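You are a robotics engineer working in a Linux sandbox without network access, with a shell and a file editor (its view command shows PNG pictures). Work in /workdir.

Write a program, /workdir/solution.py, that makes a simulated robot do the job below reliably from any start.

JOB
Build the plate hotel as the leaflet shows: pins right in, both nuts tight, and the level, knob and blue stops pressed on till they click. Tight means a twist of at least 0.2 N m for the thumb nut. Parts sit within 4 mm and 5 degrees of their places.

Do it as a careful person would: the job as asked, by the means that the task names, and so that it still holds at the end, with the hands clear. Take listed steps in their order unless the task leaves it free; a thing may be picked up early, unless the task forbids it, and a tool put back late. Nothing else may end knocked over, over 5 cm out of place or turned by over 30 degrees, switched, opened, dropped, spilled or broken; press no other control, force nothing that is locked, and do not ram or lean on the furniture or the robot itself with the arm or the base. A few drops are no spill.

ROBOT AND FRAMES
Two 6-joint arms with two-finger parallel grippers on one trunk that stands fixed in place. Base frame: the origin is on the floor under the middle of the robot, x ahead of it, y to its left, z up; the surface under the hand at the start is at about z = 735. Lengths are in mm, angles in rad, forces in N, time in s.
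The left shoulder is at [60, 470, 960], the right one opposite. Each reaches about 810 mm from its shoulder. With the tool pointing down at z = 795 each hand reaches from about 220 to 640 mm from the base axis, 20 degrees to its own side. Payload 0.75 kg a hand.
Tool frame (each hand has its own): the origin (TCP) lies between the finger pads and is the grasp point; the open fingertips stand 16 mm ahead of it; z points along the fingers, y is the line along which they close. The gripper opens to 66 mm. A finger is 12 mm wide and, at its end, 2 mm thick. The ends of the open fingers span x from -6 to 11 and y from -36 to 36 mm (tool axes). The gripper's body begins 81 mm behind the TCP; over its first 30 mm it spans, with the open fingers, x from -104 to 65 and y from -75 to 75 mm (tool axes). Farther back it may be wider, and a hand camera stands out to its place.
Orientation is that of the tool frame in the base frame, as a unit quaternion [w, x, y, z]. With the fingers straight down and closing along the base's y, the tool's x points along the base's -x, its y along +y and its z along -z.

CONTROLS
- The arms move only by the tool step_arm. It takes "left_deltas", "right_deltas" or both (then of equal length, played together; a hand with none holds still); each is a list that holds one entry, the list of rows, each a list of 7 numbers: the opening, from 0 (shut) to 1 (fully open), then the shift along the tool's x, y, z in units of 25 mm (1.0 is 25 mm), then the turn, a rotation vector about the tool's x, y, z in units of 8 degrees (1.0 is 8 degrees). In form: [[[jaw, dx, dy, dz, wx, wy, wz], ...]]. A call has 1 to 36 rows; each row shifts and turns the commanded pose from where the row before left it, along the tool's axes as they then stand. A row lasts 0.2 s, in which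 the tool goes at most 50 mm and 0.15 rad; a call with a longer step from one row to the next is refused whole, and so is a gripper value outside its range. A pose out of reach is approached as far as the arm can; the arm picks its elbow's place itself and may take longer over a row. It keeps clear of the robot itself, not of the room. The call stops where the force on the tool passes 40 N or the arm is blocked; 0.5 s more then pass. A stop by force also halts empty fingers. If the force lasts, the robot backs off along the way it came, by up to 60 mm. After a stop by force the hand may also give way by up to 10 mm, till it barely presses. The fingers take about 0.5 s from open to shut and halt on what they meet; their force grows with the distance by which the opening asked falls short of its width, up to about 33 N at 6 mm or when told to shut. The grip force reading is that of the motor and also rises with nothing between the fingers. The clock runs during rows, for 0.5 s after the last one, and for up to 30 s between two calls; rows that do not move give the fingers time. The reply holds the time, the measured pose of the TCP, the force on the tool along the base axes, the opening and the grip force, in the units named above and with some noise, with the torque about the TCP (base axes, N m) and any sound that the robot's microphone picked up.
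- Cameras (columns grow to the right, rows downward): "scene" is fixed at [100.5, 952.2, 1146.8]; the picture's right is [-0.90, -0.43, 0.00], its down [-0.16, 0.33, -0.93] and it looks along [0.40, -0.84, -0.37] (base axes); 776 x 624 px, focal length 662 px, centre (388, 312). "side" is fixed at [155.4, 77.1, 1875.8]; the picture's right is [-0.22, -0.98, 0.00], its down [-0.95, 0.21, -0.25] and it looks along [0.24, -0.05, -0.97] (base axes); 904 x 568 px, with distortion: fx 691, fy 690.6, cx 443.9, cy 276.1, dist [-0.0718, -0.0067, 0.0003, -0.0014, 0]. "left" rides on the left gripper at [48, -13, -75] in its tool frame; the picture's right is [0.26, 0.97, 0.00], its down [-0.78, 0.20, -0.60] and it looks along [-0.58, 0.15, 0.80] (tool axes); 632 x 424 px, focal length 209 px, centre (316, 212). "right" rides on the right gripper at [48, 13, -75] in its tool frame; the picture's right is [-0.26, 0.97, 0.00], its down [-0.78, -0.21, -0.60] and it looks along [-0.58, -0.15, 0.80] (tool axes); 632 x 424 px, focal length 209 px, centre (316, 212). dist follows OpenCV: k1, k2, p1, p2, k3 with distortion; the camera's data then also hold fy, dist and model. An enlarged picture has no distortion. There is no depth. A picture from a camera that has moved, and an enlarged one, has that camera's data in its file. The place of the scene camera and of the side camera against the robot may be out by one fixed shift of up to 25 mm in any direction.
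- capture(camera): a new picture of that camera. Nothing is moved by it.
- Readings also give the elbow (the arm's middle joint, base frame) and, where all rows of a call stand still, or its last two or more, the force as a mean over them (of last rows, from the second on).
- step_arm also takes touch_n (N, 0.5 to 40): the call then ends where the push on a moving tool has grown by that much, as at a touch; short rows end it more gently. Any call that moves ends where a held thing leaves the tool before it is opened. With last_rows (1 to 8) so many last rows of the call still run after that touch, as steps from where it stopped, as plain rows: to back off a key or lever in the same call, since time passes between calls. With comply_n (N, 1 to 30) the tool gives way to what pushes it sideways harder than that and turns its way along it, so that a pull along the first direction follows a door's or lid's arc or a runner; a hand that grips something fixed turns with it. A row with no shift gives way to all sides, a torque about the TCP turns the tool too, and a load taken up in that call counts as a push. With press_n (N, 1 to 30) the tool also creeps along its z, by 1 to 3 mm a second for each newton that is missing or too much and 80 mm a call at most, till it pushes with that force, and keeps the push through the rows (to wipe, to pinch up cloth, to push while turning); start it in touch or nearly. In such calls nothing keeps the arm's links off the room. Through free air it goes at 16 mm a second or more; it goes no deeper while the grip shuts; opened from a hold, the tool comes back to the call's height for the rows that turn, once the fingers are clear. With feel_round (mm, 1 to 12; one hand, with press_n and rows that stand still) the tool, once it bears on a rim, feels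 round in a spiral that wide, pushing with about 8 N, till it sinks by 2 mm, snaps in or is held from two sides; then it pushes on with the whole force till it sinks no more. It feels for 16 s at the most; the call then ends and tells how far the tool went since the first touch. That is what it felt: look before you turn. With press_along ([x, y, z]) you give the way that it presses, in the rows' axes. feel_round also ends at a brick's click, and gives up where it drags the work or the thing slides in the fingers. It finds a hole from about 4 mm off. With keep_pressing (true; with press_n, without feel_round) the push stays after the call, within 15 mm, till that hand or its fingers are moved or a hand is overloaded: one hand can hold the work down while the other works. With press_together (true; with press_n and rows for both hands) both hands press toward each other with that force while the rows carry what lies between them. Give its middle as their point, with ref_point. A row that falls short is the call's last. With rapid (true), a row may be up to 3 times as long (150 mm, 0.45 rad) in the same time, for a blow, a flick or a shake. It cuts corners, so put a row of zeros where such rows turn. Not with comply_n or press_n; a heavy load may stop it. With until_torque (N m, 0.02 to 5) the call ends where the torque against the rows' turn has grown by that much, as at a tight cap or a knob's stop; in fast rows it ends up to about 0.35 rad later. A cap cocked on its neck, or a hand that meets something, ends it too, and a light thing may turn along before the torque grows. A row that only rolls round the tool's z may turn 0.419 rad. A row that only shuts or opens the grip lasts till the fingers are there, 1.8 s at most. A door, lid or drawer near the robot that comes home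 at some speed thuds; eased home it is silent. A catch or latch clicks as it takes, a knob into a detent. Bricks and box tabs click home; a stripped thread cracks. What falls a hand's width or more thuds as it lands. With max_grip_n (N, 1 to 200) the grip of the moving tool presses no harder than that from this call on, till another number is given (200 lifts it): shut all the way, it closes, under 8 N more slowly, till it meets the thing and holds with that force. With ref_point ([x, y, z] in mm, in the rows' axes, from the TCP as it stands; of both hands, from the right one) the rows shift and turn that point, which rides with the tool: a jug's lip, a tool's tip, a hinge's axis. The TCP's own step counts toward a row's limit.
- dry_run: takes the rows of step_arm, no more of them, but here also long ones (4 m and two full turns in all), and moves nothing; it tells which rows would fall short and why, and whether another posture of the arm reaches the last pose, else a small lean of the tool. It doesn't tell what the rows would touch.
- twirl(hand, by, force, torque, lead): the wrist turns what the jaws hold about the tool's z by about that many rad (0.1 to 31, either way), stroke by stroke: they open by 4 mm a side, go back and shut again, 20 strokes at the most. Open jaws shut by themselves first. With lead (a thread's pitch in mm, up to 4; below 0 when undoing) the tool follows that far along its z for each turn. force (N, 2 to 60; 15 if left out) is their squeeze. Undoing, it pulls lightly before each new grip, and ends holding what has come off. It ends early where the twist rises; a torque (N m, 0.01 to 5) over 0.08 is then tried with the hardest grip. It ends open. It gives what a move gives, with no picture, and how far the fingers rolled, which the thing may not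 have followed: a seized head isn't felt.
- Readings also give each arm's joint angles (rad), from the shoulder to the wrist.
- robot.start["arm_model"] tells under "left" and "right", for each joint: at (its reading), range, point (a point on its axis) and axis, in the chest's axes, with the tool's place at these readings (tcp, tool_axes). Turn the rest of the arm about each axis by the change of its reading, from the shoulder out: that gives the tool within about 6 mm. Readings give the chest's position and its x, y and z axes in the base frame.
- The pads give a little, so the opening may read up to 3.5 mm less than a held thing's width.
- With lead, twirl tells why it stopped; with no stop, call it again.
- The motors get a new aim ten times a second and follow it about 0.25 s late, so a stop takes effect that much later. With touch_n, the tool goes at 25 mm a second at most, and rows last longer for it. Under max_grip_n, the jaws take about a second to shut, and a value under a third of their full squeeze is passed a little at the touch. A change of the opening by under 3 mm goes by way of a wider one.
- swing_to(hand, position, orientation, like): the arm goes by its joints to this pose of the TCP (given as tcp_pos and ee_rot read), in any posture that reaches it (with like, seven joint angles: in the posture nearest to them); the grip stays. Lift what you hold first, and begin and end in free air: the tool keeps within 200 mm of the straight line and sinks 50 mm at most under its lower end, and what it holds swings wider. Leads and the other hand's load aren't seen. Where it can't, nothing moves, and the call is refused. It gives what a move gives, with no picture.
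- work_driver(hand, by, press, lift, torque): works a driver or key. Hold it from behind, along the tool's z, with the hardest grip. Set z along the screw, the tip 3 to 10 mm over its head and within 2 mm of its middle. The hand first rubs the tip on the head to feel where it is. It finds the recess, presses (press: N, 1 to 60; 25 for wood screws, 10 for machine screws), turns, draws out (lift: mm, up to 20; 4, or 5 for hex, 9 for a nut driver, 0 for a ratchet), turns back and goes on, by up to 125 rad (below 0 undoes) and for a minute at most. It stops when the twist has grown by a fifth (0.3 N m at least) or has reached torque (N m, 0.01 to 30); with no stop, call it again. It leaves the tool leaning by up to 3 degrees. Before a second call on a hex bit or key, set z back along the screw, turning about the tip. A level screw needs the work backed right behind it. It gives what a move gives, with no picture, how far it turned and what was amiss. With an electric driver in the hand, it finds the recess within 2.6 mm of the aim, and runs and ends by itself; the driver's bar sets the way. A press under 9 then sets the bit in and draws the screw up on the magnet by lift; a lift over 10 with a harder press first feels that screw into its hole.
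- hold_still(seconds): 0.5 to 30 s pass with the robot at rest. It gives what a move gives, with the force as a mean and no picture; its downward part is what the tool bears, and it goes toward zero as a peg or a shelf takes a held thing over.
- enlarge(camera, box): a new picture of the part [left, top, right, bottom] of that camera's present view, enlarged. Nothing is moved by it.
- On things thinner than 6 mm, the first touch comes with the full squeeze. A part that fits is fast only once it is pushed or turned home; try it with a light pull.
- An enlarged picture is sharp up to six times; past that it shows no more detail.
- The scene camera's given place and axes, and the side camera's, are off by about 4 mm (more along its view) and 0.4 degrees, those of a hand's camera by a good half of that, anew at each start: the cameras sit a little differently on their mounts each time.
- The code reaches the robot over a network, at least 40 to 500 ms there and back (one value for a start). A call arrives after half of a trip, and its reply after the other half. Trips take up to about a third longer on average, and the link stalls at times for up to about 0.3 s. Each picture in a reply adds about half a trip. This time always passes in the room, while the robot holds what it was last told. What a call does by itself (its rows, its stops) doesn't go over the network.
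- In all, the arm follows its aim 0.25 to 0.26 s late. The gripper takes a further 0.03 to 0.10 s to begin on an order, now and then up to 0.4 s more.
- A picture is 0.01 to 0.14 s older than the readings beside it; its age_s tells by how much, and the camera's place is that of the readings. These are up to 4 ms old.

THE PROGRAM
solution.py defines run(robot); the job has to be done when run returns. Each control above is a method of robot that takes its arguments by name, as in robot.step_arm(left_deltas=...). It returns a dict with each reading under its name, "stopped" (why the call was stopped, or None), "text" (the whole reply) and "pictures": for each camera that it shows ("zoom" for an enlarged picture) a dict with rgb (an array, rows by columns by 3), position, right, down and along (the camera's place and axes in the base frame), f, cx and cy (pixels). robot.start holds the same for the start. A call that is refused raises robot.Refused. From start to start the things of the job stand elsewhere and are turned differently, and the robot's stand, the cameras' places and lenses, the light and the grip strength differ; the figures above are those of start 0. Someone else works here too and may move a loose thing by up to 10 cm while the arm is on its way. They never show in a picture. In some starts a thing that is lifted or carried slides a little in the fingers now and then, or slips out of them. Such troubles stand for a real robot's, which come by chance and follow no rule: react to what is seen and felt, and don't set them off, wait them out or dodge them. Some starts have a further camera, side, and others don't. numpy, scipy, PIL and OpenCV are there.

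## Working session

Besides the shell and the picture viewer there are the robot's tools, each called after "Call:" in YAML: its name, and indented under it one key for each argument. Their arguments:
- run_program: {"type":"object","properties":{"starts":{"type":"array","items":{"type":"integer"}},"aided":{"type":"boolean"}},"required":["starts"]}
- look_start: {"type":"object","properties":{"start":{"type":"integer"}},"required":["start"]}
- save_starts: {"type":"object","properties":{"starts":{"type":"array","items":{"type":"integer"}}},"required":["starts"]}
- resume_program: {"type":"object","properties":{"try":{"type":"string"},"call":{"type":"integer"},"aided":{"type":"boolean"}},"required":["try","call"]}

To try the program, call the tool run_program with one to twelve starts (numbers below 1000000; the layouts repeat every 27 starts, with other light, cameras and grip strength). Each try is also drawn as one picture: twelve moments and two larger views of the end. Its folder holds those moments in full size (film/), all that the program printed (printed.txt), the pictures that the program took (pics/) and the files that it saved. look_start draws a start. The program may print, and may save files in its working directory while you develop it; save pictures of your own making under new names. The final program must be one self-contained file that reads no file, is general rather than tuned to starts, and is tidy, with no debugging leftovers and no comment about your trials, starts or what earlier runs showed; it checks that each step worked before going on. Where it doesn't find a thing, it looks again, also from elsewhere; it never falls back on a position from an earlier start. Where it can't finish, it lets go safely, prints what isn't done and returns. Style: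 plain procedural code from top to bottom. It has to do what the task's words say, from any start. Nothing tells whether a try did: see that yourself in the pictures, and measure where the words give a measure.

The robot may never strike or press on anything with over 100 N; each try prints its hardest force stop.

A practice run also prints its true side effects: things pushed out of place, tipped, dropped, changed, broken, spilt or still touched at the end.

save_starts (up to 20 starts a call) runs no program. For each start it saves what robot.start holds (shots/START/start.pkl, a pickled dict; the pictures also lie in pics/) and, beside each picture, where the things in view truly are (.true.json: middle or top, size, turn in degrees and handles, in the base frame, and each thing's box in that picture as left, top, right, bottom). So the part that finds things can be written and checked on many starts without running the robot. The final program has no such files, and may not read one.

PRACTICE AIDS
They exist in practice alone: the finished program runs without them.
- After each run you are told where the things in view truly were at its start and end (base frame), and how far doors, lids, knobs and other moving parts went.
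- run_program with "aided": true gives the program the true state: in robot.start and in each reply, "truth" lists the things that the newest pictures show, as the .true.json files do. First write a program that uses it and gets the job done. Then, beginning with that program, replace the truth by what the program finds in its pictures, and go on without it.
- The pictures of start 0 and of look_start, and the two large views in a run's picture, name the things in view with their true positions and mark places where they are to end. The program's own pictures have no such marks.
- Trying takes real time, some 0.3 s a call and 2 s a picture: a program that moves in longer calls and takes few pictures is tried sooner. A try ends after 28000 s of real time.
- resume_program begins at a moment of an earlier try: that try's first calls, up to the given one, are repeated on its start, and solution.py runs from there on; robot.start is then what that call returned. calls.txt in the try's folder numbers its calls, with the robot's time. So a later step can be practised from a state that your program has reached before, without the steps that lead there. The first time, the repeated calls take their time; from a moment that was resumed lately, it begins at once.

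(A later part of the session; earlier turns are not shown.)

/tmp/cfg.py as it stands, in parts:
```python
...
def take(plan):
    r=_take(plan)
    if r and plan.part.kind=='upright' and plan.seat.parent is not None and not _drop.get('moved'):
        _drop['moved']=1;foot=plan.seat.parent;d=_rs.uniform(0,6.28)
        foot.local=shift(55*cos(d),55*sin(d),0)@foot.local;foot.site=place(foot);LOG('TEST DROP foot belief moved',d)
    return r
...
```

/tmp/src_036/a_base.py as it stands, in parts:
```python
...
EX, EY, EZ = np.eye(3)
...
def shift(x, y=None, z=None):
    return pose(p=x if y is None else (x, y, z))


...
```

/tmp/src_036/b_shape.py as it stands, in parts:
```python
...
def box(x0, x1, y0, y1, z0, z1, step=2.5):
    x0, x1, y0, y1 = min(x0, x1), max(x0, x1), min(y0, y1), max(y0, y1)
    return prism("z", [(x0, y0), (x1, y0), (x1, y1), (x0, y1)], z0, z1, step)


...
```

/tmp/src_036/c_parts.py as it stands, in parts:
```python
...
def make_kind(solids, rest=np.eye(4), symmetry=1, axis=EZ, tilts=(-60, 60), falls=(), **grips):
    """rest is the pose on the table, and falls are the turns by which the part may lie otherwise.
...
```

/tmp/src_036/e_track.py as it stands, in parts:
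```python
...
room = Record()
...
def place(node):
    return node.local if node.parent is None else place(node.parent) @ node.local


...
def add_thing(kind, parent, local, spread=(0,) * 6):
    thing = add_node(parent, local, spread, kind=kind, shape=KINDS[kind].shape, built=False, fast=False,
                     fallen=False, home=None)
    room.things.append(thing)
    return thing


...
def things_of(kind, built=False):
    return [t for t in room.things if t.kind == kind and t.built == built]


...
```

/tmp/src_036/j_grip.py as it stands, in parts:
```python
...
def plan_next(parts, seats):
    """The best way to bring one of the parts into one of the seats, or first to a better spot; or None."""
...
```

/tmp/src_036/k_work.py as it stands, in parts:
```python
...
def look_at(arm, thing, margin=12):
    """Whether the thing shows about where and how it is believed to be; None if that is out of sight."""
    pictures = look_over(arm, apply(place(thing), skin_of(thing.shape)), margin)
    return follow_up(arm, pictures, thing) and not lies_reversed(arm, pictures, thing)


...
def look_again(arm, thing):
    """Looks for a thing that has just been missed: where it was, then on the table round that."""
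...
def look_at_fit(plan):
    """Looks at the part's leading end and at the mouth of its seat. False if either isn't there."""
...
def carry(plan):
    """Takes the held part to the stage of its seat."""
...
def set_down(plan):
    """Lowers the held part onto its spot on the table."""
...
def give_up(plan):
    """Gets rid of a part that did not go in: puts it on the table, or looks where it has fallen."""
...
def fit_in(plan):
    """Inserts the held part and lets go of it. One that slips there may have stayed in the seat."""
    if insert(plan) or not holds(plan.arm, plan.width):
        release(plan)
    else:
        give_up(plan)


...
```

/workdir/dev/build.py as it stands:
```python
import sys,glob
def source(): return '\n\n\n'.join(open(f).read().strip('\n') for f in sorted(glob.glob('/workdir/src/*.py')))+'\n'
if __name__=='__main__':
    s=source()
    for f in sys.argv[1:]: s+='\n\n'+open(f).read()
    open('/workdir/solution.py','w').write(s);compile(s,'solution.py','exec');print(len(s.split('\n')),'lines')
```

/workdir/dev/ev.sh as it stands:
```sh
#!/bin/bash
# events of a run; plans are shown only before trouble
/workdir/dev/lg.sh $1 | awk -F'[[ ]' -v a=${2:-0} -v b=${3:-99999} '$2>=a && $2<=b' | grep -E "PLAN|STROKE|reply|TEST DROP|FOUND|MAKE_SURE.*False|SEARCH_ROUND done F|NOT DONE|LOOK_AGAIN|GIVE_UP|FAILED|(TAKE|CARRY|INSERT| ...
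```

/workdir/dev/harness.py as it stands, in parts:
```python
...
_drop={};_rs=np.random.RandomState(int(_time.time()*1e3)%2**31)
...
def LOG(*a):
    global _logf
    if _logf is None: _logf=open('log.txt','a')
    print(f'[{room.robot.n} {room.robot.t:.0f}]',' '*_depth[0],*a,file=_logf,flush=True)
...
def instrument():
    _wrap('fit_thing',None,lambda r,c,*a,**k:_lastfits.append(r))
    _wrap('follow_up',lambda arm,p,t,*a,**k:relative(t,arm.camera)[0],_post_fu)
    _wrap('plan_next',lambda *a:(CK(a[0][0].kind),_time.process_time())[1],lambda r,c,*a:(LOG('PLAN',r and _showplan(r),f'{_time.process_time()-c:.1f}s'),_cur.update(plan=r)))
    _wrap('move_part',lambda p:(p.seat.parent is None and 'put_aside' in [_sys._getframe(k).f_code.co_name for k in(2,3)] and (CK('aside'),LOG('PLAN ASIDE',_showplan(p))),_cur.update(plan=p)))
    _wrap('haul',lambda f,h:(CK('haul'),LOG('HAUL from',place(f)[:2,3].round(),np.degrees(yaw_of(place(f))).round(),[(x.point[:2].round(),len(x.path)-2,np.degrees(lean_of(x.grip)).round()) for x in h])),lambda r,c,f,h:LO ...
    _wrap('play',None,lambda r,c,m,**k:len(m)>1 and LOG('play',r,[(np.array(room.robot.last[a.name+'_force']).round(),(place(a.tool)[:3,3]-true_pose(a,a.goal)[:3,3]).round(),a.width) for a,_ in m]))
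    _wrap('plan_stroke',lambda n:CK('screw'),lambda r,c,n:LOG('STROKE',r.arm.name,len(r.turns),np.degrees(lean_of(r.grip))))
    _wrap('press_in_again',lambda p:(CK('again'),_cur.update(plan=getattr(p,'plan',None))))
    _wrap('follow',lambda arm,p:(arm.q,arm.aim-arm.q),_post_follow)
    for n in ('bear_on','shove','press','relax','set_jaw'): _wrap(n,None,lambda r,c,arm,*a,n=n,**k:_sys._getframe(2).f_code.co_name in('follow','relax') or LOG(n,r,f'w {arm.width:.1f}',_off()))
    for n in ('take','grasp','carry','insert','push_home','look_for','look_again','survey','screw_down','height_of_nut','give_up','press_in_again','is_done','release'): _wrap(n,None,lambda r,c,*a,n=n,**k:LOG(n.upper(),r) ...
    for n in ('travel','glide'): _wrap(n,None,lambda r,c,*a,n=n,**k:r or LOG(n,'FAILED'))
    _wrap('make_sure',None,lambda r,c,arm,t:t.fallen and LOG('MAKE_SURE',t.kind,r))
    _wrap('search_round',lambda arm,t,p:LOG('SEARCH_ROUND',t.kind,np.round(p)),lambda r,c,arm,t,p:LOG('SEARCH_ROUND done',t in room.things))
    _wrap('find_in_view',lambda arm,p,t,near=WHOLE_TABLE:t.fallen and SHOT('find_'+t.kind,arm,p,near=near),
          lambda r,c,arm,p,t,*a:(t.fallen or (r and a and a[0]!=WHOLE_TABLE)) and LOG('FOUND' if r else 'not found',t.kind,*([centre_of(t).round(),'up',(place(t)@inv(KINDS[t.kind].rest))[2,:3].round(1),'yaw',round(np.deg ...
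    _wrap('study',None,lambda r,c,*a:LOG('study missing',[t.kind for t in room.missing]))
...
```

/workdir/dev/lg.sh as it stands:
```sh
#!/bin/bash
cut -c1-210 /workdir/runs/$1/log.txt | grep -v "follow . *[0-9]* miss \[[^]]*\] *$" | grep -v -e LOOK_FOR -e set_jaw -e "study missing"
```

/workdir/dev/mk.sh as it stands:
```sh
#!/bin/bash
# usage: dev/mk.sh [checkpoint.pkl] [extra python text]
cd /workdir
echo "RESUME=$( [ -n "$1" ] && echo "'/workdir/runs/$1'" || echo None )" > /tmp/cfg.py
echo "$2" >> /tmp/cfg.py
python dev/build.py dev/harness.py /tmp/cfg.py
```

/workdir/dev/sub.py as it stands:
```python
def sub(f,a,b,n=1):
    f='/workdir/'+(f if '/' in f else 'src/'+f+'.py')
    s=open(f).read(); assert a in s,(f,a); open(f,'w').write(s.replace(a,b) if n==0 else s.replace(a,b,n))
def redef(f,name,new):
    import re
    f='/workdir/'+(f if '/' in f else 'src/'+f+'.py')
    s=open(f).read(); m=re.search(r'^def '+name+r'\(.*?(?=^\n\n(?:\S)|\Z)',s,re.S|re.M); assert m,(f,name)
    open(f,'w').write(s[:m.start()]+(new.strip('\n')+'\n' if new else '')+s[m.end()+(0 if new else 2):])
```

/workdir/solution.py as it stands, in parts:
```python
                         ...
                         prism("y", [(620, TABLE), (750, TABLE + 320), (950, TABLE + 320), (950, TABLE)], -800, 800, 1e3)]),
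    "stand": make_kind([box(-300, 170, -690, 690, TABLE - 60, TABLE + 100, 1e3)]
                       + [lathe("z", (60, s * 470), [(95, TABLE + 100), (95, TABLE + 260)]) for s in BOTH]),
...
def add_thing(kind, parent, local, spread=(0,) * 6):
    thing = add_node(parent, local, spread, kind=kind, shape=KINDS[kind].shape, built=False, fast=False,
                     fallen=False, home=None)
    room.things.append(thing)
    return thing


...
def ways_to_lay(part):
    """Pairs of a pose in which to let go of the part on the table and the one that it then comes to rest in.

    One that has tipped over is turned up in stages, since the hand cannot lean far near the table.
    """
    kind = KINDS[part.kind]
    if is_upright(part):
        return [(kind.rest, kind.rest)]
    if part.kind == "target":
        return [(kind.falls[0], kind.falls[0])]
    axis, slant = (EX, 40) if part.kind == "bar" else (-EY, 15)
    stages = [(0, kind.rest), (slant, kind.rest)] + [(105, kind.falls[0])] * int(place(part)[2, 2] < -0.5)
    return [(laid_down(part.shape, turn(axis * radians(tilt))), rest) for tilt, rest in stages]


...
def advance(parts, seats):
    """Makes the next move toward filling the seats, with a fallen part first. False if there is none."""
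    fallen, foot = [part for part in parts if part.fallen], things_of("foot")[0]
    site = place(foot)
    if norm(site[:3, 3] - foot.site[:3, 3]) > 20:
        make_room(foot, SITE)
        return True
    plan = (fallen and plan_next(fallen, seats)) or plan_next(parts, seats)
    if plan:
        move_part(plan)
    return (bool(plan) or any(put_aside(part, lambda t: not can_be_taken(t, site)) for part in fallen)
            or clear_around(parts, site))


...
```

```bash
cd /workdir; cp -r src /tmp/src_042; cat src/a_base.py | head -40; cat > /tmp/e.py <<'E'
exec(open('/workdir/dev/sub.py').read())
redef('k_work','move_part','''def seek_foot(plan):
    """Puts the held part down, clear of wherever the foot may have been moved to, and looks for that."""
    foot = things_of("foot")[0]
    leeway = add_thing("leeway", None, place(foot))
    give_up(plan)
    room.things.remove(leeway)
    look_again(plan.arm, foot)


def move_part(plan):
    """Takes a part to its seat, or to a spot on the table."""
    if plan.seat.parent is not None:
        plan.part.seat = plan.seat
    if not take(plan):
        room.letdowns.append(plan.pick.poses[0])
    elif not carry(plan):
        give_up(plan)
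    elif plan.seat.parent is None:
        set_down(plan)
    elif look_at_fit(plan) or look_at_fit(plan):
        fit_in(plan)
    elif look_at(plan.arm, plan.seat.parent) is False:
        seek_foot(plan)
    else:
        give_up(plan)
''')
sub('c_parts','''    "stand": make_kind(''','''    "leeway": make_kind([box(-265, 265, -200, 200, 0, 14, 1e3)]),
    "stand": make_kind(''')
sub('e_track','fallen=False, home=None)','fallen=False, home=None, seat=None)')
sub('z_run','''    plan = (fallen and plan_next(fallen, seats)) or plan_next(parts, seats)
''','''    own = [seat for seat in seats if any(part.seat is seat for part in fallen)]
    plan = (fallen and plan_next(fallen, own or seats)) or plan_next(parts, seats)
''')
sub('j_grip','''    axis, slant = (EX, 40) if part.kind == "bar" else (-EY, 15)
    stages = [(0, kind.rest), (slant, kind.rest)] + [(105, kind.falls[0])] * int(place(part)[2, 2] < -0.5)
''','''    axis, slant = (EX, 40) if part.kind == "bar" else (-EY, 15)
    on_side = part.kind == "bar" or place(part)[2, 2] < -0.5
    stages = [(0, kind.rest), (slant, kind.rest)] + [(105, kind.falls[0])] * int(on_side)
''')
E
python /tmp/e.py; grep -n '"unseen"' src/*; cat src/g_plan.py
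```

```text
"""Builds the plate hotel.

The hand cameras fit edge models of the parts to their pictures. Every grip and
every fit is planned against a model of the room, steered by those pictures and
checked before the next one begins. Lengths are in mm, angles in rad.
"""
import functools
import itertools
from types import SimpleNamespace as Record

import cv2
import numpy as np
from numpy import cos, pi, radians, sin
from numpy.linalg import inv, norm
from scipy.spatial import ConvexHull
from scipy.spatial.transform import Rotation

cv2.setNumThreads(1)
EX, EY, EZ = np.eye(3)


# ---------------------------------------------------------------- poses

def rot_x(a):
    return np.array([[1, 0, 0], [0, cos(a), -sin(a)], [0, sin(a), cos(a)]])


def rot_y(a):
    return np.array([[cos(a), 0, sin(a)], [0, 1, 0], [-sin(a), 0, cos(a)]])


def rot_z(a):
    return np.array([[cos(a), -sin(a), 0], [sin(a), cos(a), 0], [0, 0, 1]])


def turn(vector):
    return cv2.Rodrigues(np.array(vector, float))[0]


def turn_vector(R):
src/c_parts.py:137:    "unseen": make_kind([box(170, 900, -800, 800, TABLE, TABLE + 90, 1e3),
src/h_look.py:37:                    for t in room.things if t is not thing and t.kind != "unseen"]
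src/i_find.py:148:    others = gather([body_of(t) for t in room.things if t.kind not in ("unseen", "stand") and not rides_on(t, thing)
src/i_find.py:255:    unseen = add_thing("unseen", None, np.eye(4))
# ---------------------------------------------------------------- keeping clear
# A body is a pair of a shape and its pose in the room.

LIFTS = [(0, 0), (0.12, 0), (0.25, 0), (0.2, 0.4), (0.4, 0.2), (0.55, 0.5)]
GATES = [(-80, 0, 10), (-80, 70, 10), (-80, 150, 10), (-80, 150, -50), (0, 140, 10), (-140, 60, -40),
         (-140, 150, -100), (-70, 220, -110)]


def skin_of(shape):
    """Points along the shape's edges, thinned out for distance checks."""
    if not hasattr(shape, "skin"):
        points = np.vstack(shape.corners + [shape.all_samples[:, :3]])
        cell = np.clip(norm(shape.hi - shape.lo) / 40, 3, 12)
        shape.skin = points[np.unique(points // cell, axis=0, return_index=True)[1]]
    return shape.skin


def gather(bodies):
    """Prepares bodies for many distance checks."""
    poses = np.array([T for _, T in bodies]).reshape(-1, 4, 4)
    return Record(bodies=bodies, back=inv(poses), lo=np.array([s.lo for s, _ in bodies]).reshape(-1, 3),
                  hi=np.array([s.hi for s, _ in bodies]).reshape(-1, 3))


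def reach_into(shape, points, limit):
    points = points[((points > shape.lo - limit) & (points < shape.hi + limit)).all(1)]
    return min(limit, depth_outside(shape, points).min()) if len(points) else limit


def gap(bodies, obstacles, limit):
    """The least distance of the bodies from the gathered obstacles, if that is under limit."""
    for shape, T in bodies:
        M = obstacles.back @ T
        middle = M[:, :3, :3] @ middle_of(shape) + M[:, :3, 3]
        half = np.abs(M[:, :3, :3]) @ (shape.hi - shape.lo) / 2 + limit
        for i in np.flatnonzero(((middle + half > obstacles.lo) & (middle - half < obstacles.hi)).all(1)):
            other = obstacles.bodies[i][0]
            limit = reach_into(other, apply(M[i], skin_of(shape)), limit)
            limit = reach_into(shape, apply(inv(M[i]), skin_of(other)), limit)
            if limit <= 0:
                return limit
    return limit


def height_of(bodies):
    return min((skin_of(shape) @ T[2, :3]).min() + T[2, 3] for shape, T in bodies) - TABLE


def finger_bodies(T, width):
    return [(FINGERS[s], T @ shift(0, s * width / 2, 0)) for s in BOTH]


def arm_bodies(arm, q, width):
    """The fingers, the hand and the two limbs."""
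    base = place(arm.parent)
    upper, fore, tool = link_poses(arm, q + arm.offsets)
    T = base @ tool @ arm.tool.local
    return finger_bodies(T, width) + [(HAND, T), (LIMB, base @ fore), (LIMB, base @ upper)]


def other_arm(arm):
    return room.arms[arm is room.arms[0]]


def load_of(arm):
    return [t for t in room.things if rides_on(t, arm.tool)]


def surroundings(arm, without=()):
    """The bodies that this arm has to keep clear of."""
    other = other_arm(arm)
    return ([body_of(t) for t in room.things
             if not any(rides_on(t, node) for node in (arm.tool, *without))]
            + arm_bodies(other, other.q, other.width))


def moving_bodies(arm, q, width):
    T = true_pose(arm, q) @ inv(place(arm.tool))
    return arm_bodies(arm, q, width)[:4] + [(t.shape, T @ place(t)) for t in load_of(arm)]


def clearance(arm, q, width, obstacles, limit):
    bodies = moving_bodies(arm, q, width)
    return gap(bodies, obstacles, min(limit, height_of(bodies)))


def way_is_clear(arm, stops, obstacles, margin):
    """Whether the way through these joint angles keeps the margin, which narrows toward its ends.

    It must not lead the wrist over the shoulder, where the arm would swing round.
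    """
    if min(UPPER_ARM * sin(q[1] + BEND) + FOREARM * sin(q[1] + q[2]) for q in stops[1:-1]) < 80:
        return False
    width = max(arm.jaw, arm.width)
    path = [q for a, b in zip(stops, stops[1:]) for q in steps_between(arm, a, b, 14, 0.09)]
    spare = [clearance(arm, q, width, obstacles, margin) for q in (stops[0], stops[-1])]
    for k in sorted(range(len(path)), key=lambda k: k * 0.618034 % 1):
        needed = min(margin, spare[0] - 1 + 1.5 * k, spare[1] - 1 + 1.5 * (len(path) - 1 - k))
        if clearance(arm, path[k], width, obstacles, margin) < needed:
            return False
    return True


def raised(q, amounts):
    """q with the shoulder raised and the elbow folded by these angles."""
    return np.clip(q + [0, -amounts[0] - amounts[1] / 2, amounts[1], 0, 0, 0], LOWEST, HIGHEST)


def drop_risk(arm, a, b):
    """How bad it would be if the load fell between these joint angles.

    It is worse from high up, at the table's front edge, and onto the foot or behind it.
    """
    points = np.array([true_pose(arm, q)[:3, 3] for q in steps_between(arm, a, b, 40, 0.135)])
    x, y, z = apply(inv(place(things_of("foot")[0])), points).T
    return (0.5 + z / 120 + 2 * ramp(points[:, 0], 260, 190)
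            + ramp(np.abs(x), 210, 130) * (2 * ramp(y, -170, -100) + 3 * ramp(y, 0, 70))).sum()


def ways_with_load(arm, goal):
    """Pairs of joint angles to pass through; first those that keep the load low and come to the goal from the front."""
    firsts = [np.r_[raised(arm.q, lift)[:3], q[3:]] for lift in LIFTS[:4] for q in (arm.q, goal)]
    lasts = [joints_for(arm, shift(x, -arm.side * y, z) @ true_pose(arm, goal)) for x, y, z in GATES]
    lasts = [q for q in lasts if q is not None and np.abs(q - goal).max() < 1] + [raised(goal, lift) for lift in LIFTS]
    before, after = [drop_risk(arm, arm.q, q) for q in firsts], [drop_risk(arm, q, goal) for q in lasts]
    ways = [(a + drop_risk(arm, first, last) + b, first, last)
            for (a, first), (b, last) in itertools.product(zip(before, firsts), zip(after, lasts))]
    return [way[1:] for way in sorted(ways, key=lambda way: way[0])]


def find_way(arm, goal):
    """Joint angles to pass through on the way to goal, or None."""
    obstacles, chance = gather(surroundings(arm)), np.random.RandomState(0)
    lifts = sorted(itertools.product(LIFTS, LIFTS), key=np.sum) + list(chance.uniform((-0.1, -0.4), (0.7, 1), (60, 2, 2)))
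    ways = ways_with_load(arm, goal) if load_of(arm) and things_of("foot") else []
    ways += [(raised(arm.q, first), raised(goal, last)) for first, last in lifts]
    for margin, way in itertools.product((24, 12), ways):
        if way_is_clear(arm, [arm.q, *way, goal], obstacles, margin):
            return [arm.q, *way, goal]
    return None


def eased(arm, stops):
    """A path through the stops that starts and ends slowly."""
    fine = np.array([stops[0]] + [q for a, b in zip(stops, stops[1:]) for q in steps_between(arm, a, b, 6, 0.02)])
    moves = np.array([twist_of(inv(tool_pose(arm, a)) @ tool_pose(arm, b)) for a, b in zip(fine, fine[1:])])
    cost = np.r_[0, np.cumsum(np.maximum(norm(moves[:, :3], axis=1) / 40, norm(moves[:, 3:], axis=1) / 0.135) + 1e-9)]
    count = int(cost[-1] + 2.5)
    pace = np.minimum(np.minimum(np.arange(count) + 1, count - np.arange(count) - 0.4), 2.5)
    return list(np.array([np.interp(np.cumsum(pace) / pace.sum() * cost[-1], cost, j) for j in fine.T]).T)


def travel(arm, goal):
    stops = find_way(arm, goal)
    return stops is not None and follow(arm, eased(arm, stops))


def line_to(arm, T, step=8, start=None):
    """Joint angles that take the tool straight to T, or None."""
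    start = place(arm.tool) if start is None else start
    move = twist_of(inv(start) @ T)
    count = int(max(norm(move[:3]) / step, norm(move[3:]) / 0.1)) + 1
    path = [joints_for(arm, blend(start, T, (k + 1) / count)) for k in range(count)]
    if any(q is None for q in path) or np.abs(np.diff([path[0]] + path, axis=0)).max() > 0.8:
        return None
    return path


def glide(arm, T, step=8):
    path = line_to(arm, T, step)
    return path is not None and follow(arm, path)


def park(arm):
    goal = np.array([-0.25, -0.6, 1.9, 0, 1.3, 0])
    if np.abs(arm.q - goal)[:3].max() > 0.1:
        travel(arm, np.r_[goal[:5], arm.q[5]])


def awkwardness(q):
    """A cost for postures near the arm's limits or a straight wrist."""
    near = np.minimum(q - LOWEST, HIGHEST - q)
    return np.square(np.maximum(1 - near / [0.3, 0.2, 0.35, 0.3, 0.35, 0.3], 0)).sum() + 0.1 * abs(q[3])
```

```bash
cd /workdir; cat src/h_look.py src/d_fit.py
```

```text
# ---------------------------------------------------------------- looking

def shoot(arm, part=None):
    """A picture from the hand's camera, or an enlarged part of it."""
    if part is None:
        raw = listen(room.robot.capture(camera=arm.name))["pictures"][arm.name]
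    else:
        raw = listen(room.robot.enlarge(camera=arm.name, box=[int(v) for v in part]))["pictures"]["zoom"]
    picture = make_picture(raw)
    miss = twist_of(inv(tool_pose(arm, arm.q)) @ picture.pose @ inv(arm.mount))
    J = jacobian(arm, arm.q) * np.array([1, 1, 1, 600, 600, 600])[:, None]
    set_joints(arm, arm.q + J.T @ np.linalg.solve(J @ J.T + 100 * np.eye(6), miss * [1, 1, 1, 600, 600, 600]))
    return picture


def frame_round(arm, points, margin):
    """The part of the camera's view that holds these points and a margin in mm."""
    X = apply(inv(place(arm.camera)), points)
    X = X[in_picture(arm.lens, X, -60)]
    if not len(X):
        return None
    uv, slack = project(arm.lens, X), margin * arm.lens.f / X[:, 2:]
    lo, hi = np.maximum((uv - slack).min(0), 0), np.minimum((uv + slack).max(0), arm.lens.size)
    half = arm.lens.size * np.clip(((hi - lo) / arm.lens.size).max(), 0.2, 1) / 2
    middle = np.clip((lo + hi) / 2, half, arm.lens.size - half)
    return None if half[0] > 0.42 * arm.lens.size[0] else [*(middle - half), *(middle + half)]


def blockers_for(arm, thing, camera):
    """What may hide the thing from the arm's camera, as seen from there."""
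    other, back = other_arm(arm), inv(camera)
    tool = camera @ inv(arm.camera.local)
    carried = tool @ inv(place(arm.tool))
    found = [(shape, back @ T, 0.8) for shape, T in finger_bodies(tool, arm.width)]
    found += [(shape, back @ T, 8) for shape, T in arm_bodies(other, other.q, other.width)]
    return found + [(t.shape, back @ (carried if rides_on(t, arm.tool) else np.eye(4)) @ place(t), 0.3)
                    for t in room.things if t is not thing and t.kind != "unseen"]


def fit_from_coarse(pictures, shape, start, Z, S, blockers, slack):
    """Fits in ever sharper pictures, as wide at first as the prior (Z, S) asks for, up to slack mm."""
    fit, bodies = Record(pose=start, cov=S, match=0.0, weakest=0.0, count=0, score=0.0, proof=0.0), [(shape, np.eye(4))]
    sharpest = max(p.f for p in pictures)
    for usable in [p for p in pictures if p.f < 0.4 * sharpest], pictures:
        edges = edges_in_view(usable, bodies, fit.pose, (), 12)
        if len(edges):
            picture = max(usable, key=lambda p: p.f)
            J = edge_geometry(picture, edges, fit.pose)[2]
            doubt = 1.5 * np.sqrt(np.percentile(((J @ fit.cov) * J).sum(1), 80))
            first = np.clip(min(doubt, slack * np.median(norm(J[:, :3], axis=1))), 2.5, 14)
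            fit = fit_pose(usable, bodies, fit.pose, S, blockers, np.geomspace(first, 1, 4 if first < 5 else 6), Z)
    return fit


def fit_noise(shape, Z, f):
    """What one fit can be off by, however many edges agree: most along the line of sight."""
    size, middle = norm(shape.hi - shape.lo), middle_of(shape)
    sight = Z[:3, :3].T @ apply(Z, middle)
    blur = 0.08 + 0.25 * norm(sight) / f
    noise = np.diag([blur ** 2] * 3 + [(2 * blur / size) ** 2] * 3)
    noise[:3, :3] += np.outer(sight, sight) * (1.5 * blur / size) ** 2
    return adjoint(shift(middle)) @ noise @ adjoint(shift(middle)).T


def fit_thing(arm, pictures, thing, slack=10, thorough=False):
    """Fits the thing to the pictures, near where it is believed to be."""
    shape, blockers = thing.shape, blockers_for(arm, thing, place(arm.camera))
    Z, H = relative(thing, arm.camera)
    S = H @ room.cov @ H.T + fit_noise(shape, Z, max(p.f for p in pictures))
    fit = fit_from_coarse(pictures, shape, Z, Z, S, blockers, slack)
    for _ in range(2 * thorough):
        start = slide_to_fit(pictures[0], shape, fit.pose, blockers, S) if fit.match < 0.92 else fit.pose
        if np.abs(apply(start, [shape.lo, shape.hi]) - apply(fit.pose, [shape.lo, shape.hi])).max() < 1:
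            break
        fit = max(fit, fit_from_coarse(pictures, shape, start, Z, S, blockers, 1.2), key=lambda fit: fit.score)
    fit.H, fit.S, fit.change = H, S, twist_of(inv(Z) @ fit.pose)
    fit.surprise = fit.change @ inv(S) @ fit.change
    return fit


def observe(arm, pictures, thing, least=0.55):
    """Whether the thing is where it is believed to be; if so, that is taken in. None if out of sight."""
    fit = fit_thing(arm, pictures, thing)
    if fit.count < 12:
        return None
    if fit.match < least or fit.surprise > 40:
        return False
    correct(fit.H, fit.S, fit.change, fit.cov)
    return True


def calibrate_camera(arm, picture):
    """Finds how the camera sits on the hand, from the fingers in its picture."""
    Z, H = relative(arm.tool, arm.camera)
    S = H @ room.cov @ H.T + np.diag(np.square([0.15, 0.15, 0.2, 0.001, 0.001, 0.001]))
    fingers, widths = finger_bodies(np.eye(4), arm.width), (10, 8, 6, 4, 3, 2, 1.4, 1.4)
    fit = max((fit_pose([picture], fingers, shift(step) @ Z, S, (), widths, Z)
               for step in itertools.product((-3, 3), repeat=3)), key=lambda fit: fit.score)
    if fit.match > 0.5:
        correct(H, S, twist_of(inv(Z) @ fit.pose), fit.cov)
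    arm.lens = Record(f=picture.f, centre=picture.centre, size=picture.size)


def views_of(arm, point, distance, leans, across):
    """Joint angles that put the point into the clear half of the picture, the handiest first."""
    hold = inv(arm.camera.local @ pose(rot_x(0.45)) @ shift(0, 0, distance))
    found = []
    for lean, heading, roll in itertools.product(radians(leans), range(12), range(12)):
        ray = pose(rot_z(heading * pi / 6) @ rot_y(pi - lean) @ rot_z(roll * pi / 6), point)
        q = joints_for(arm, ray @ hold) if lean > 0 or heading == 0 else None
        if q is not None:
            askew = 0 if across is None else 1 - ray[:3, 0] @ across
            found.append((awkwardness(q) + 2 * lean + 0.15 * np.abs(q - arm.q).sum() + 6 * askew, q))
    return [q for _, q in sorted(found, key=lambda item: item[0])]


def shows_from(arm, q, thing):
    """Whether little hides the thing from the camera at these joint angles."""
    camera = true_pose(arm, q) @ arm.camera.local
    points = apply(inv(camera) @ place(thing), (skin_of(thing.shape) + middle_of(thing.shape)) / 2)
    return unhidden(points, blockers_for(arm, thing, camera)).mean() > 0.85


def go_and_view(arm, point, distance, leans=(0, 15, 30, 45), across=None, thing=None):
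    """Brings the camera to where it sees the point, and the thing if one is given.

    The picture's right is along across, if that is given. Empty fingers open, to hide less.
    """
    obstacles, arm.jaw = gather(surroundings(arm)), arm.jaw if load_of(arm) else OPEN
    for q in views_of(arm, point, distance, leans, across):
        if (clearance(arm, q, max(arm.jaw, arm.width), obstacles, 30) >= 30
                and (thing is None or shows_from(arm, q, thing)) and travel(arm, q)):
            return True
    return False


def look_over(arm, points, margin):
    """The camera's whole view and, if the points fill little of it, an enlargement of them."""
    part = frame_round(arm, points, margin)
    return [shoot(arm)] + ([] if part is None else [shoot(arm, part)])


def shoot_clear_half(arm):
    width, height = arm.lens.size
    return [shoot(arm, (left * width, 0, (left + 0.55) * width, 0.55 * height)) for left in (0, 0.45)]
# ---------------------------------------------------------------- fitting shapes to pictures
# Poses here are in the camera's frame: x right, y down, z along the view.

def make_picture(raw):
    rgb = np.asarray(raw["rgb"])[..., :3]
    tone = np.log(cv2.GaussianBlur(rgb.astype(np.float32), (0, 0), 0.7) + 25)
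    return Record(rgb=rgb, tone=tone, f=float(raw["f"]), size=np.array(rgb.shape[1::-1]),
                  centre=np.array([raw["cx"], raw["cy"]]) - 0.5,
                  pose=pose(Rotation.from_matrix(np.array([raw["right"], raw["down"], raw["along"]]).T)
                            .as_matrix(), raw["position"]))


def project(picture, points):
    return points[..., :2] / np.maximum(points[..., 2:], 1e-3) * picture.f + picture.centre


def in_picture(picture, points, margin=4):
    uv = project(picture, points)
    return (points[..., 2] > 20) & (uv > margin).all(-1) & (uv < picture.size - 1 - margin).all(-1)


def read_pixels(image, uv):
    flat = uv.reshape(len(uv), -1, 2).astype(np.float32)
    found = cv2.remap(image, flat, None, cv2.INTER_LINEAR, borderMode=cv2.BORDER_REPLICATE)
    return found.reshape(uv.shape[:-1] + image.shape[2:])


def unhidden(points, blockers):
    """Which camera-frame points no blocker (shape, pose, margin) hides."""
    free = np.ones(len(points), bool)
    for shape, T, margin in blockers:
        back = inv(T)
        eye, local = back[:3, 3], apply(back, points)
        rate = np.where(np.abs(local - eye) < 1e-6, 1e-6, local - eye)
        t = np.sort([(shape.lo - 2 * margin - eye) / rate, (shape.hi + 2 * margin - eye) / rate], axis=0)
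        near = free & (np.maximum(t[0].max(1), 0) < np.minimum(t[1].min(1), 1))
        if near.any():
            free[near] = ~sight_blocked(shape, eye, local[near], margin).any(1)
    return free


def edges_in_view(pictures, bodies, T, blockers, spacing=3.5):
    """The visible edge samples of bodies [(shape, pose in T's frame)].

    Rows of [point, tangent, sort, index of the sharpest picture of it]. The sort is 1 for
    an outline, 2 for a hole or a printed line and else 0.
    """
    rows = []
    for i, (shape, B) in enumerate(bodies):
        eye = inv(T @ B)[:3, 3]
        S = facing_edges(shape, eye)
        X = apply(T @ B, S[:, :3])
        which, scale = np.full(len(S), -1), np.zeros(len(S))
        for k in np.argsort([p.f for p in pictures]):
            seen = in_picture(pictures[k], X)
            which[seen], scale[seen] = k, pictures[k].f / X[seen, 2]
        keep = np.arange(len(S)) * 0.618034 % 1 < 2 * scale / spacing
        if keep.any():
            S, X, which = S[keep], X[keep], which[keep]
            own = sight_blocked(shape, eye, S[:, :3])
            keep = ~(own & (S[:, 12:13] != np.arange(own.shape[1]))).any(1)
            others = [(s, T @ C, -0.2) for j, (s, C) in enumerate(bodies) if j != i]
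            keep[keep] = unhidden(X[keep], list(blockers) + others)
            sort = np.where(S[:, 12] < own.shape[1], S[:, 13], 2)
            rows.append(np.c_[apply(B, S[:, :3]), S[:, 3:6] @ B[:3, :3].T, sort, which][keep])
    return np.vstack(rows + [np.zeros((0, 8))])


def edge_geometry(picture, S, T):
    """Pixel, normal and the normal's rate of change with a twist of T, for each sample."""
    X, D = apply(T, S[:, :3]), S[:, 3:6] @ T[:3, :3].T
    tangent = D[:, :2] - X[:, :2] * D[:, 2:] / X[:, 2:]
    usable = norm(tangent, axis=1) > 0.25
    normal = unit(tangent) @ [[0, 1], [-1, 0]]
    slope = np.c_[normal, -(normal * X[:, :2]).sum(1) / X[:, 2]] * picture.f / X[:, 2:] @ T[:3, :3]
    return project(picture, X), normal, np.c_[slope, np.cross(S[:, :3], slope)], usable


def edge_peaks(picture, uv, normal, reach):
    """Where along each normal the picture has an edge, and how distinct it is (0 to 1)."""
    across = np.arange(-reach - 2, reach + 3.0)
    tangent = normal @ [[0, 1], [-1, 0]]
    grid = (uv[:, None, None] + across[None, :, None, None] * normal[:, None, None]
            + np.array([-1.5, 0, 1.5])[None, None, :, None] * tangent[:, None, None])
    tone = read_pixels(picture.tone, grid)
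    mean = tone.mean(2)
    step = norm(mean[:, 2:] - mean[:, :-2], axis=2) / 2
    skew = norm(tone[:, 1:-1, 2] - tone[:, 1:-1, 0], axis=2) / 3
    left, mid, right = step[:, :-2], step[:, 1:-1], step[:, 2:]
    peak = (mid >= left) & (mid > right) & (skew[:, 1:-1] < 0.5 * mid + 0.004)
    offset = across[2:-2] + 0.5 * (left - right) / np.minimum(left - 2 * mid + right, -1e-6) * peak
    strength = np.maximum(mid - 0.015, 0)
    return offset, peak * strength / (strength + 0.06)


def edge_equations(pictures, S, T, width):
    """Soft matches of the samples to picture edges about width pixels off."""
    J, miss, weight = np.zeros((len(S), 6)), np.zeros(len(S)), np.zeros(len(S))
    usable = np.zeros(len(S), bool)
    for k, picture in enumerate(pictures):
        mine = S[:, 7] == k
        if mine.any():
            uv, normal, J[mine], usable[mine] = edge_geometry(picture, S[mine], T)
            offset, strength = edge_peaks(picture, uv, normal, int(2.5 * width + 1))
            belief = strength * np.exp(-0.5 * (offset / width) ** 2)
            total = belief.sum(1)
            miss[mine] = (belief * offset).sum(1) / (total + 1e-9)
            weight[mine] = total / (total + 0.25) * usable[mine]
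    return J, miss, weight, usable


def slide_to_fit(picture, shape, T, blockers, spread):
    """T slid to where most of the shape's edges meet the picture's.

    It slides along its own axes, and along the twist by which the covariance spread moves it most.
    """
    S = edges_in_view([picture], [(shape, np.eye(4))], T, blockers, 2.5)
    S = S[::len(S) // 150 + 1]
    if len(S) < 8:
        return T
    J = edge_geometry(picture, S, T)[2]
    rates, twists = np.linalg.eig(spread @ J.T @ J / len(S))
    loosest = twists[:, rates.real.argmax()].real
    loosest = loosest / np.percentile(np.abs(J @ loosest), 80)
    moves = [shift(axis * d) for axis in np.eye(3) for d in np.arange(-12, 12, 0.6)]
    moves += [screw_pose(loosest * d) for d in np.arange(-45, 45, 1.2)]
    rows = np.vstack([np.c_[apply(M, S[:, :3]), S[:, 3:6] @ M[:3, :3].T, S[:, 6:]] for M in moves])
    return T @ moves[edge_equations([picture], rows, T, 1)[2].reshape(len(moves), -1).sum(1).argmax()]


def fit_pose(pictures, bodies, T, spread, blockers=(), widths=(6, 4, 3, 2, 1.4, 1), prior=None):
    """Moves T so that the bodies' edges meet those in the pictures.

    spread gives the prior's deviations for a twist of T (or its covariance). Returns the
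    pose, its covariance, the count of outline samples, the share of them that was matched (in all,
    and in the weakest direction), a score for the edges found, and a proof that also counts
    those not found against it.
    """
    prior = T if prior is None else prior
    spread = np.asarray(spread, float)
    belief = inv(spread if spread.ndim == 2 else np.diag(spread ** 2))
    result = Record(pose=T, cov=inv(belief), match=0.0, weakest=0.0, count=0, score=0.0, proof=0.0)
    for stage, width in enumerate(widths):
        if stage % 2 == 0:
            S = edges_in_view(pictures, bodies, T, blockers)
            if len(S) < 8:
                return result
        for _ in range(3):
            J, miss, weight, usable = edge_equations(pictures, S, T, width)
            w = weight / (1.5 * max(width, 1)) ** 2
            info = (J.T * w) @ J + belief
            step = np.linalg.solve(info, J.T @ (w * miss) - belief @ twist_of(inv(prior) @ T))
            T = T @ twist_pose(step)
            if np.abs(J @ step).mean() < 0.05 * width:
                break
    outline = usable & (S[:, 6] == 1)
    normals = unit(J[outline, :3] @ T[:2, :3].T)
    shares = np.linalg.eigvals(inv(normals.T @ normals + np.eye(2)) @ (normals.T * (weight[outline] > 0.4)) @ normals)
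    return Record(pose=T, cov=inv(info), count=int(outline.sum()), score=float(weight.sum()), weakest=shares.real.min(),
                  proof=float(weight.sum() - 0.25 * (usable & (S[:, 6] > 0)).sum()),
                  match=float((weight[outline] > 0.4).mean()) if outline.any() else 0.0)
```

```bash
cd /workdir; cat > dev/x_shift.py <<'E'
OVERLAYS=False;UPTO=1
_take=take
def take(plan):
    r=_take(plan)
    if r and plan.part.kind=='upright' and plan.seat.parent is not None and not _drop.get('moved'):
        _drop['moved']=1;foot=plan.seat.parent;d=_rs.uniform(0,6.28)
        foot.local=shift(55*cos(d),55*sin(d),0)@foot.local;foot.site=place(foot);LOG('TEST DROP foot belief moved',d)
    return r
E
bash dev/mk.sh "" "$(cat dev/x_shift.py)"
```

```text
2629 lines
```

Call:
run_program:
  starts: [2,3,5,7]

```text
start 2: the program ran to its end; ended at 271 s after 171 calls; force stops 0; side effects: none; picture: runs/043_start2/film.png
truly, at the start (base frame, mm): hotel foot middle [405.0, -80.0, 762.0], turned -90.0 degrees; slotted upright middle [456.0, 214.0, 747.0], turned 8.0 degrees; locking pin middle [224.0, 45.0, 743.0], turned -104.0 degrees; plate nest middle [293.0, 202.0, 755.0], turned -72.0 degrees; plate nest middle [296.0, 378.0, 755.0], turned 104.0 degrees; slotted upright middle [428.0, -373.0, 747.0], turned 180.0 degrees; locking pin middle [248.0, -231.0, 743.0], turned -90.0 degrees; plate nest middle [282.0, -325.0, 755.0], turned -82.0 degrees; plate nest middle [286.0, -483.0, 755.0], turned -61.0 degrees; tie bar middle [222.0, -91.0, 746.0], turned -110.0 degrees; target post middle [489.0, -574.0, 764.0], turned -27.0 degrees; camera target middle [517.0, -513.0, 771.0], turned 12.0 degrees; thumb nut middle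 [600.0, -59.0, 744.0], turned -81.0 degrees; plate stop middle [600.0, 217.0, 744.0], turned -34.0 degrees; plate stop middle [532.0, 196.0, 744.0], turned -17.0 degrees; thumb nut middle [545.0, -297.0, 744.0], turned 114.0 degrees
truly, at the end (base frame, mm): hotel foot middle [405.0, -80.0, 762.0], turned -90.0 degrees; slotted upright middle [475.0, -20.0, 853.0], turned -90.0 degrees; locking pin middle [224.0, 45.0, 743.0], turned -104.0 degrees; plate nest middle [293.0, 202.0, 755.0], turned -72.0 degrees; plate nest middle [296.0, 378.0, 755.0], turned 104.0 degrees; slotted upright middle [475.0, -140.0, 853.0], turned -90.0 degrees; locking pin middle [248.0, -231.0, 743.0], turned -90.0 degrees; plate nest middle [282.0, -325.0, 755.0], turned -82.0 degrees; plate nest middle [286.0, -483.0, 755.0], turned -61.0 degrees; tie bar middle [222.0, -91.0, 746.0], turned -110.0 degrees; target post middle [489.0, -574.0, 764.0], turned -27.0 degrees; camera target middle [517.0, -513.0, 771.0], turned 12.0 degrees; thumb nut middle [601.0, -134.0, 744.0], turned -51.0 degrees; plate stop middle [600.0, 217.0, 744.0], turned -34.0 degrees; plate stop middle [532.0, 196.0, 744.0], turned -17.0 degrees; thumb nut middle [545.0, -297.0, 744.0], turned 114.0 degrees
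calls 171 t 271 built 2

start 3: the program ran to its end; ended at 243 s after 143 calls; force stops 1, the hardest at 40 N; side effects: none; picture: runs/043_start3/film.png
truly, at the start (base frame, mm): hotel foot middle [455.0, -30.0, 762.0], turned -90.0 degrees; slotted upright middle [485.0, 281.0, 747.0], turned 6.0 degrees; locking pin middle [278.0, 101.0, 743.0], turned -68.0 degrees; plate nest middle [334.0, 262.0, 755.0], turned -82.0 degrees; plate nest middle [365.0, 478.0, 755.0], turned 88.0 degrees; slotted upright middle [478.0, -333.0, 747.0], turned 178.0 degrees; locking pin middle [270.0, -159.0, 743.0], turned -100.0 degrees; plate nest middle [324.0, -268.0, 755.0], turned -100.0 degrees; plate nest middle [344.0, -476.0, 755.0], turned -36.0 degrees; tie bar middle [272.0, -45.0, 746.0], turned -109.0 degrees; target post middle [743.0, -216.0, 764.0], turned -5.0 degrees; camera target middle [568.0, -467.0, 771.0], turned -13.0 degrees; thumb nut middle [621.0, 176.0, 744.0], turned -64.0 degrees; plate stop middle [574.0, 201.0, 744.0], turned -4.0 degrees; plate stop middle [565.0, 267.0, 744.0], turned -21.0 degrees; thumb nut middle [590.0, -247.0, 744.0], turned 53.0 degrees
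truly, at the end (base frame, mm): hotel foot middle [455.0, -30.0, 762.0], turned -90.0 degrees; slotted upright middle [525.0, 30.0, 853.0], turned -90.0 degrees; locking pin middle [278.0, 101.0, 743.0], turned -68.0 degrees; plate nest middle [334.0, 262.0, 755.0], turned -82.0 degrees; plate nest middle [365.0, 478.0, 755.0], turned 88.0 degrees; slotted upright middle [525.0, -90.0, 853.0], turned -90.0 degrees; locking pin middle [270.0, -159.0, 743.0], turned -100.0 degrees; plate nest middle [324.0, -268.0, 755.0], turned -100.0 degrees; plate nest middle [344.0, -476.0, 755.0], turned -36.0 degrees; tie bar middle [272.0, -45.0, 746.0], turned -109.0 degrees; target post middle [743.0, -216.0, 764.0], turned -5.0 degrees; camera target middle [568.0, -467.0, 771.0], turned -13.0 degrees; thumb nut middle [621.0, 176.0, 744.0], turned -64.0 degrees; plate stop middle [574.0, 201.0, 744.0], turned -4.0 degrees; plate stop middle [565.0, 267.0, 744.0], turned -21.0 degrees; thumb nut middle [590.0, -247.0, 744.0], turned 53.0 degrees
calls 143 t 243 built 2

start 5: the program ran to its end; ended at 247 s after 130 calls; force stops 0; side effects: none; picture: runs/043_start5/film.png
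truly, at the start (base frame, mm): hotel foot middle [455.0, -30.0, 762.0], turned -90.0 degrees; slotted upright middle [496.0, 264.0, 747.0], turned 4.0 degrees; locking pin middle [296.0, 148.0, 743.0], turned -91.0 degrees; plate nest middle [322.0, 246.0, 755.0], turned 75.0 degrees; plate nest middle [320.0, 443.0, 755.0], turned 5.0 degrees; slotted upright middle [492.0, -323.0, 747.0], turned -180.0 degrees; locking pin middle [303.0, -189.0, 743.0], turned -81.0 degrees; plate nest middle [334.0, -305.0, 755.0], turned -114.0 degrees; plate nest middle [332.0, -505.0, 755.0], turned -77.0 degrees; tie bar middle [268.0, -45.0, 746.0], turned -97.0 degrees; target post middle [485.0, -537.0, 764.0], turned -66.0 degrees; camera target middle [572.0, -422.0, 771.0], turned -4.0 degrees; thumb nut middle [617.0, 118.0, 744.0], turned -43.0 degrees; plate stop middle [570.0, 168.0, 744.0], turned -2.0 degrees; plate stop middle [586.0, 302.0, 744.0], turned -94.0 degrees; thumb nut middle [550.0, -269.0, 744.0], turned -145.0 degrees
truly, at the end (base frame, mm): hotel foot middle [455.0, -30.0, 762.0], turned -90.0 degrees; slotted upright middle [525.0, 30.0, 853.0], turned -90.0 degrees; locking pin middle [296.0, 148.0, 743.0], turned -91.0 degrees; plate nest middle [322.0, 246.0, 755.0], turned 75.0 degrees; plate nest middle [320.0, 443.0, 755.0], turned 5.0 degrees; slotted upright middle [525.0, -90.0, 853.0], turned -90.0 degrees; locking pin middle [303.0, -189.0, 743.0], turned -81.0 degrees; plate nest middle [334.0, -305.0, 755.0], turned -114.0 degrees; plate nest middle [332.0, -505.0, 755.0], turned -77.0 degrees; tie bar middle [268.0, -45.0, 746.0], turned -97.0 degrees; target post middle [485.0, -537.0, 764.0], turned -66.0 degrees; camera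 target middle [572.0, -422.0, 771.0], turned -4.0 degrees; thumb nut middle [617.0, 118.0, 744.0], turned -43.0 degrees; plate stop middle [570.0, 168.0, 744.0], turned -2.0 degrees; plate stop middle [586.0, 302.0, 744.0], turned -94.0 degrees; thumb nut middle [550.0, -269.0, 744.0], turned -145.0 degrees
calls 130 t 247 built 2

start 7: the program ran to its end; ended at 258 s after 149 calls; force stops 0; side effects: none; picture: runs/043_start7/film.png
truly, at the start (base frame, mm): hotel foot middle [455.0, -30.0, 762.0], turned -90.0 degrees; slotted upright middle [485.0, 279.0, 747.0], turned 0.0 degrees; locking pin middle [304.0, 123.0, 743.0], turned -96.0 degrees; plate nest middle [331.0, 223.0, 755.0], turned -92.0 degrees; plate nest middle [346.0, 397.0, 755.0], turned 125.0 degrees; slotted upright middle [483.0, -332.0, 747.0], turned -178.0 degrees; locking pin middle [269.0, -152.0, 743.0], turned -80.0 degrees; plate nest middle [337.0, -279.0, 755.0], turned -83.0 degrees; plate nest middle [333.0, -422.0, 755.0], turned -88.0 degrees; tie bar middle [264.0, -23.0, 746.0], turned -87.0 degrees; target post middle [323.0, -544.0, 764.0], turned 31.0 degrees; camera target middle [479.0, -499.0, 771.0], turned 32.0 degrees; thumb nut middle [572.0, 182.0, 744.0], turned 62.0 degrees; plate stop middle [614.0, 134.0, 744.0], turned -172.0 degrees; plate stop middle [569.0, 227.0, 744.0], turned 112.0 degrees; thumb nut middle [607.0, -150.0, 744.0], turned -173.0 degrees
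truly, at the end (base frame, mm): hotel foot middle [455.0, -30.0, 762.0], turned -90.0 degrees; slotted upright middle [525.0, 30.0, 853.0], turned -90.0 degrees; locking pin middle [304.0, 123.0, 743.0], turned -96.0 degrees; plate nest middle [331.0, 223.0, 755.0], turned -92.0 degrees; plate nest middle [346.0, 397.0, 755.0], turned 125.0 degrees; slotted upright middle [525.0, -90.0, 853.0], turned -90.0 degrees; locking pin middle [269.0, -152.0, 743.0], turned -80.0 degrees; plate nest middle [337.0, -279.0, 755.0], turned -83.0 degrees; plate nest middle [333.0, -422.0, 755.0], turned -88.0 degrees; tie bar middle [264.0, -23.0, 746.0], turned -87.0 degrees; target post middle [323.0, -544.0, 764.0], turned 31.0 degrees; camera target middle [479.0, -499.0, 771.0], turned 32.0 degrees; thumb nut middle [572.0, 182.0, 744.0], turned 62.0 degrees; plate stop middle [614.0, 134.0, 744.0], turned -172.0 degrees; plate stop middle [569.0, 227.0, 744.0], turned 112.0 degrees; thumb nut middle [607.0, -150.0, 744.0], turned -173.0 degrees
calls 149 t 258 built 2
```

```bash
cd /workdir; for s in 2 3 5 7; do echo == $s; bash dev/ev.sh 043_start$s | cut -c1-200; done
```

```text
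== 2
  ok 32:ASID
53 PLAN upright@[462 210] left -> [483 -25 749] t 0.5
     63 TEST DROP foot belief moved 2.615556500788149
     82 GIVE_UP None
     90 FOUND foot [406 -84 762] up [0 0 1] yaw -91
     90 LOOK_AGAIN None
90 PLAN upright@[425 -378] right -> [481 -145 749] t 0.6
     101 reply ['stopped in row 9 (right hand): the held thing left the tool']
     101 travel FAILED
     101 CARRY False
     106 FOUND upright [458 -377 746] up [-0 -0 1] yaw -166
     109 FOUND upright [458 -376 746] up [0 -0 1] yaw -166
     109 GIVE_UP None
  ok 109:upri
140 PLAN upright@[502 270] left -> [483 -25 749] t 1.5
     171 CHECKPOINT 171 end
  ok
== 3
38 PLAN upright@[504 278] left -> [545 25 749] t 0.5
     50 TEST DROP foot belief moved 4.934851247381218
     58 reply ['stopped in row 4 (left hand): the force on the tool passed its limit at 40 N (the readings']
     58 travel FAILED
     70 GIVE_UP None
     78 FOUND foot [468 -35 762] up [-0 0 1] yaw -91
     78 LOOK_AGAIN None
  ok 78:upri
110 PLAN upright@[492 302] left -> [544 23 749] t 1.5
     143 CHECKPOINT 143 end
  ok
== 5
32 PLAN upright@[481 -327] right -> [522 -93 749] t 0.5
     41 TEST DROP foot belief moved 0.9471031496107748
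     60 GIVE_UP None
     68 FOUND foot [448 -33 762] up [-0 -0 1] yaw -90
     68 LOOK_AGAIN None
  ok 68:upri
98 PLAN upright@[549 -335] right -> [523 -92 749] t 1.4
     130 CHECKPOINT 130 end
  ok
== 7
32 PLAN upright@[487 281] left -> [532 30 749] t 0.5
     44 FOUND upright [499 355 747] up [0 -0 1] yaw 0
     44 LOOK_AGAIN None
     44 TAKE False
44 PLAN upright@[499 355] left -> [532 30 749] t 0.5
     53 TEST DROP foot belief moved 2.9355217907945916
     73 GIVE_UP None
     81 FOUND foot [456 -29 762] up [-0 0 1] yaw -90
     81 LOOK_AGAIN None
  ok 81:upri
115 PLAN upright@[507 382] left -> [531 30 749] t 1.3
     149 CHECKPOINT 149 end
  ok
```

```bash
cd /workdir; bash dev/mk.sh "" "OVERLAYS=False"
```

```text
2622 lines
```

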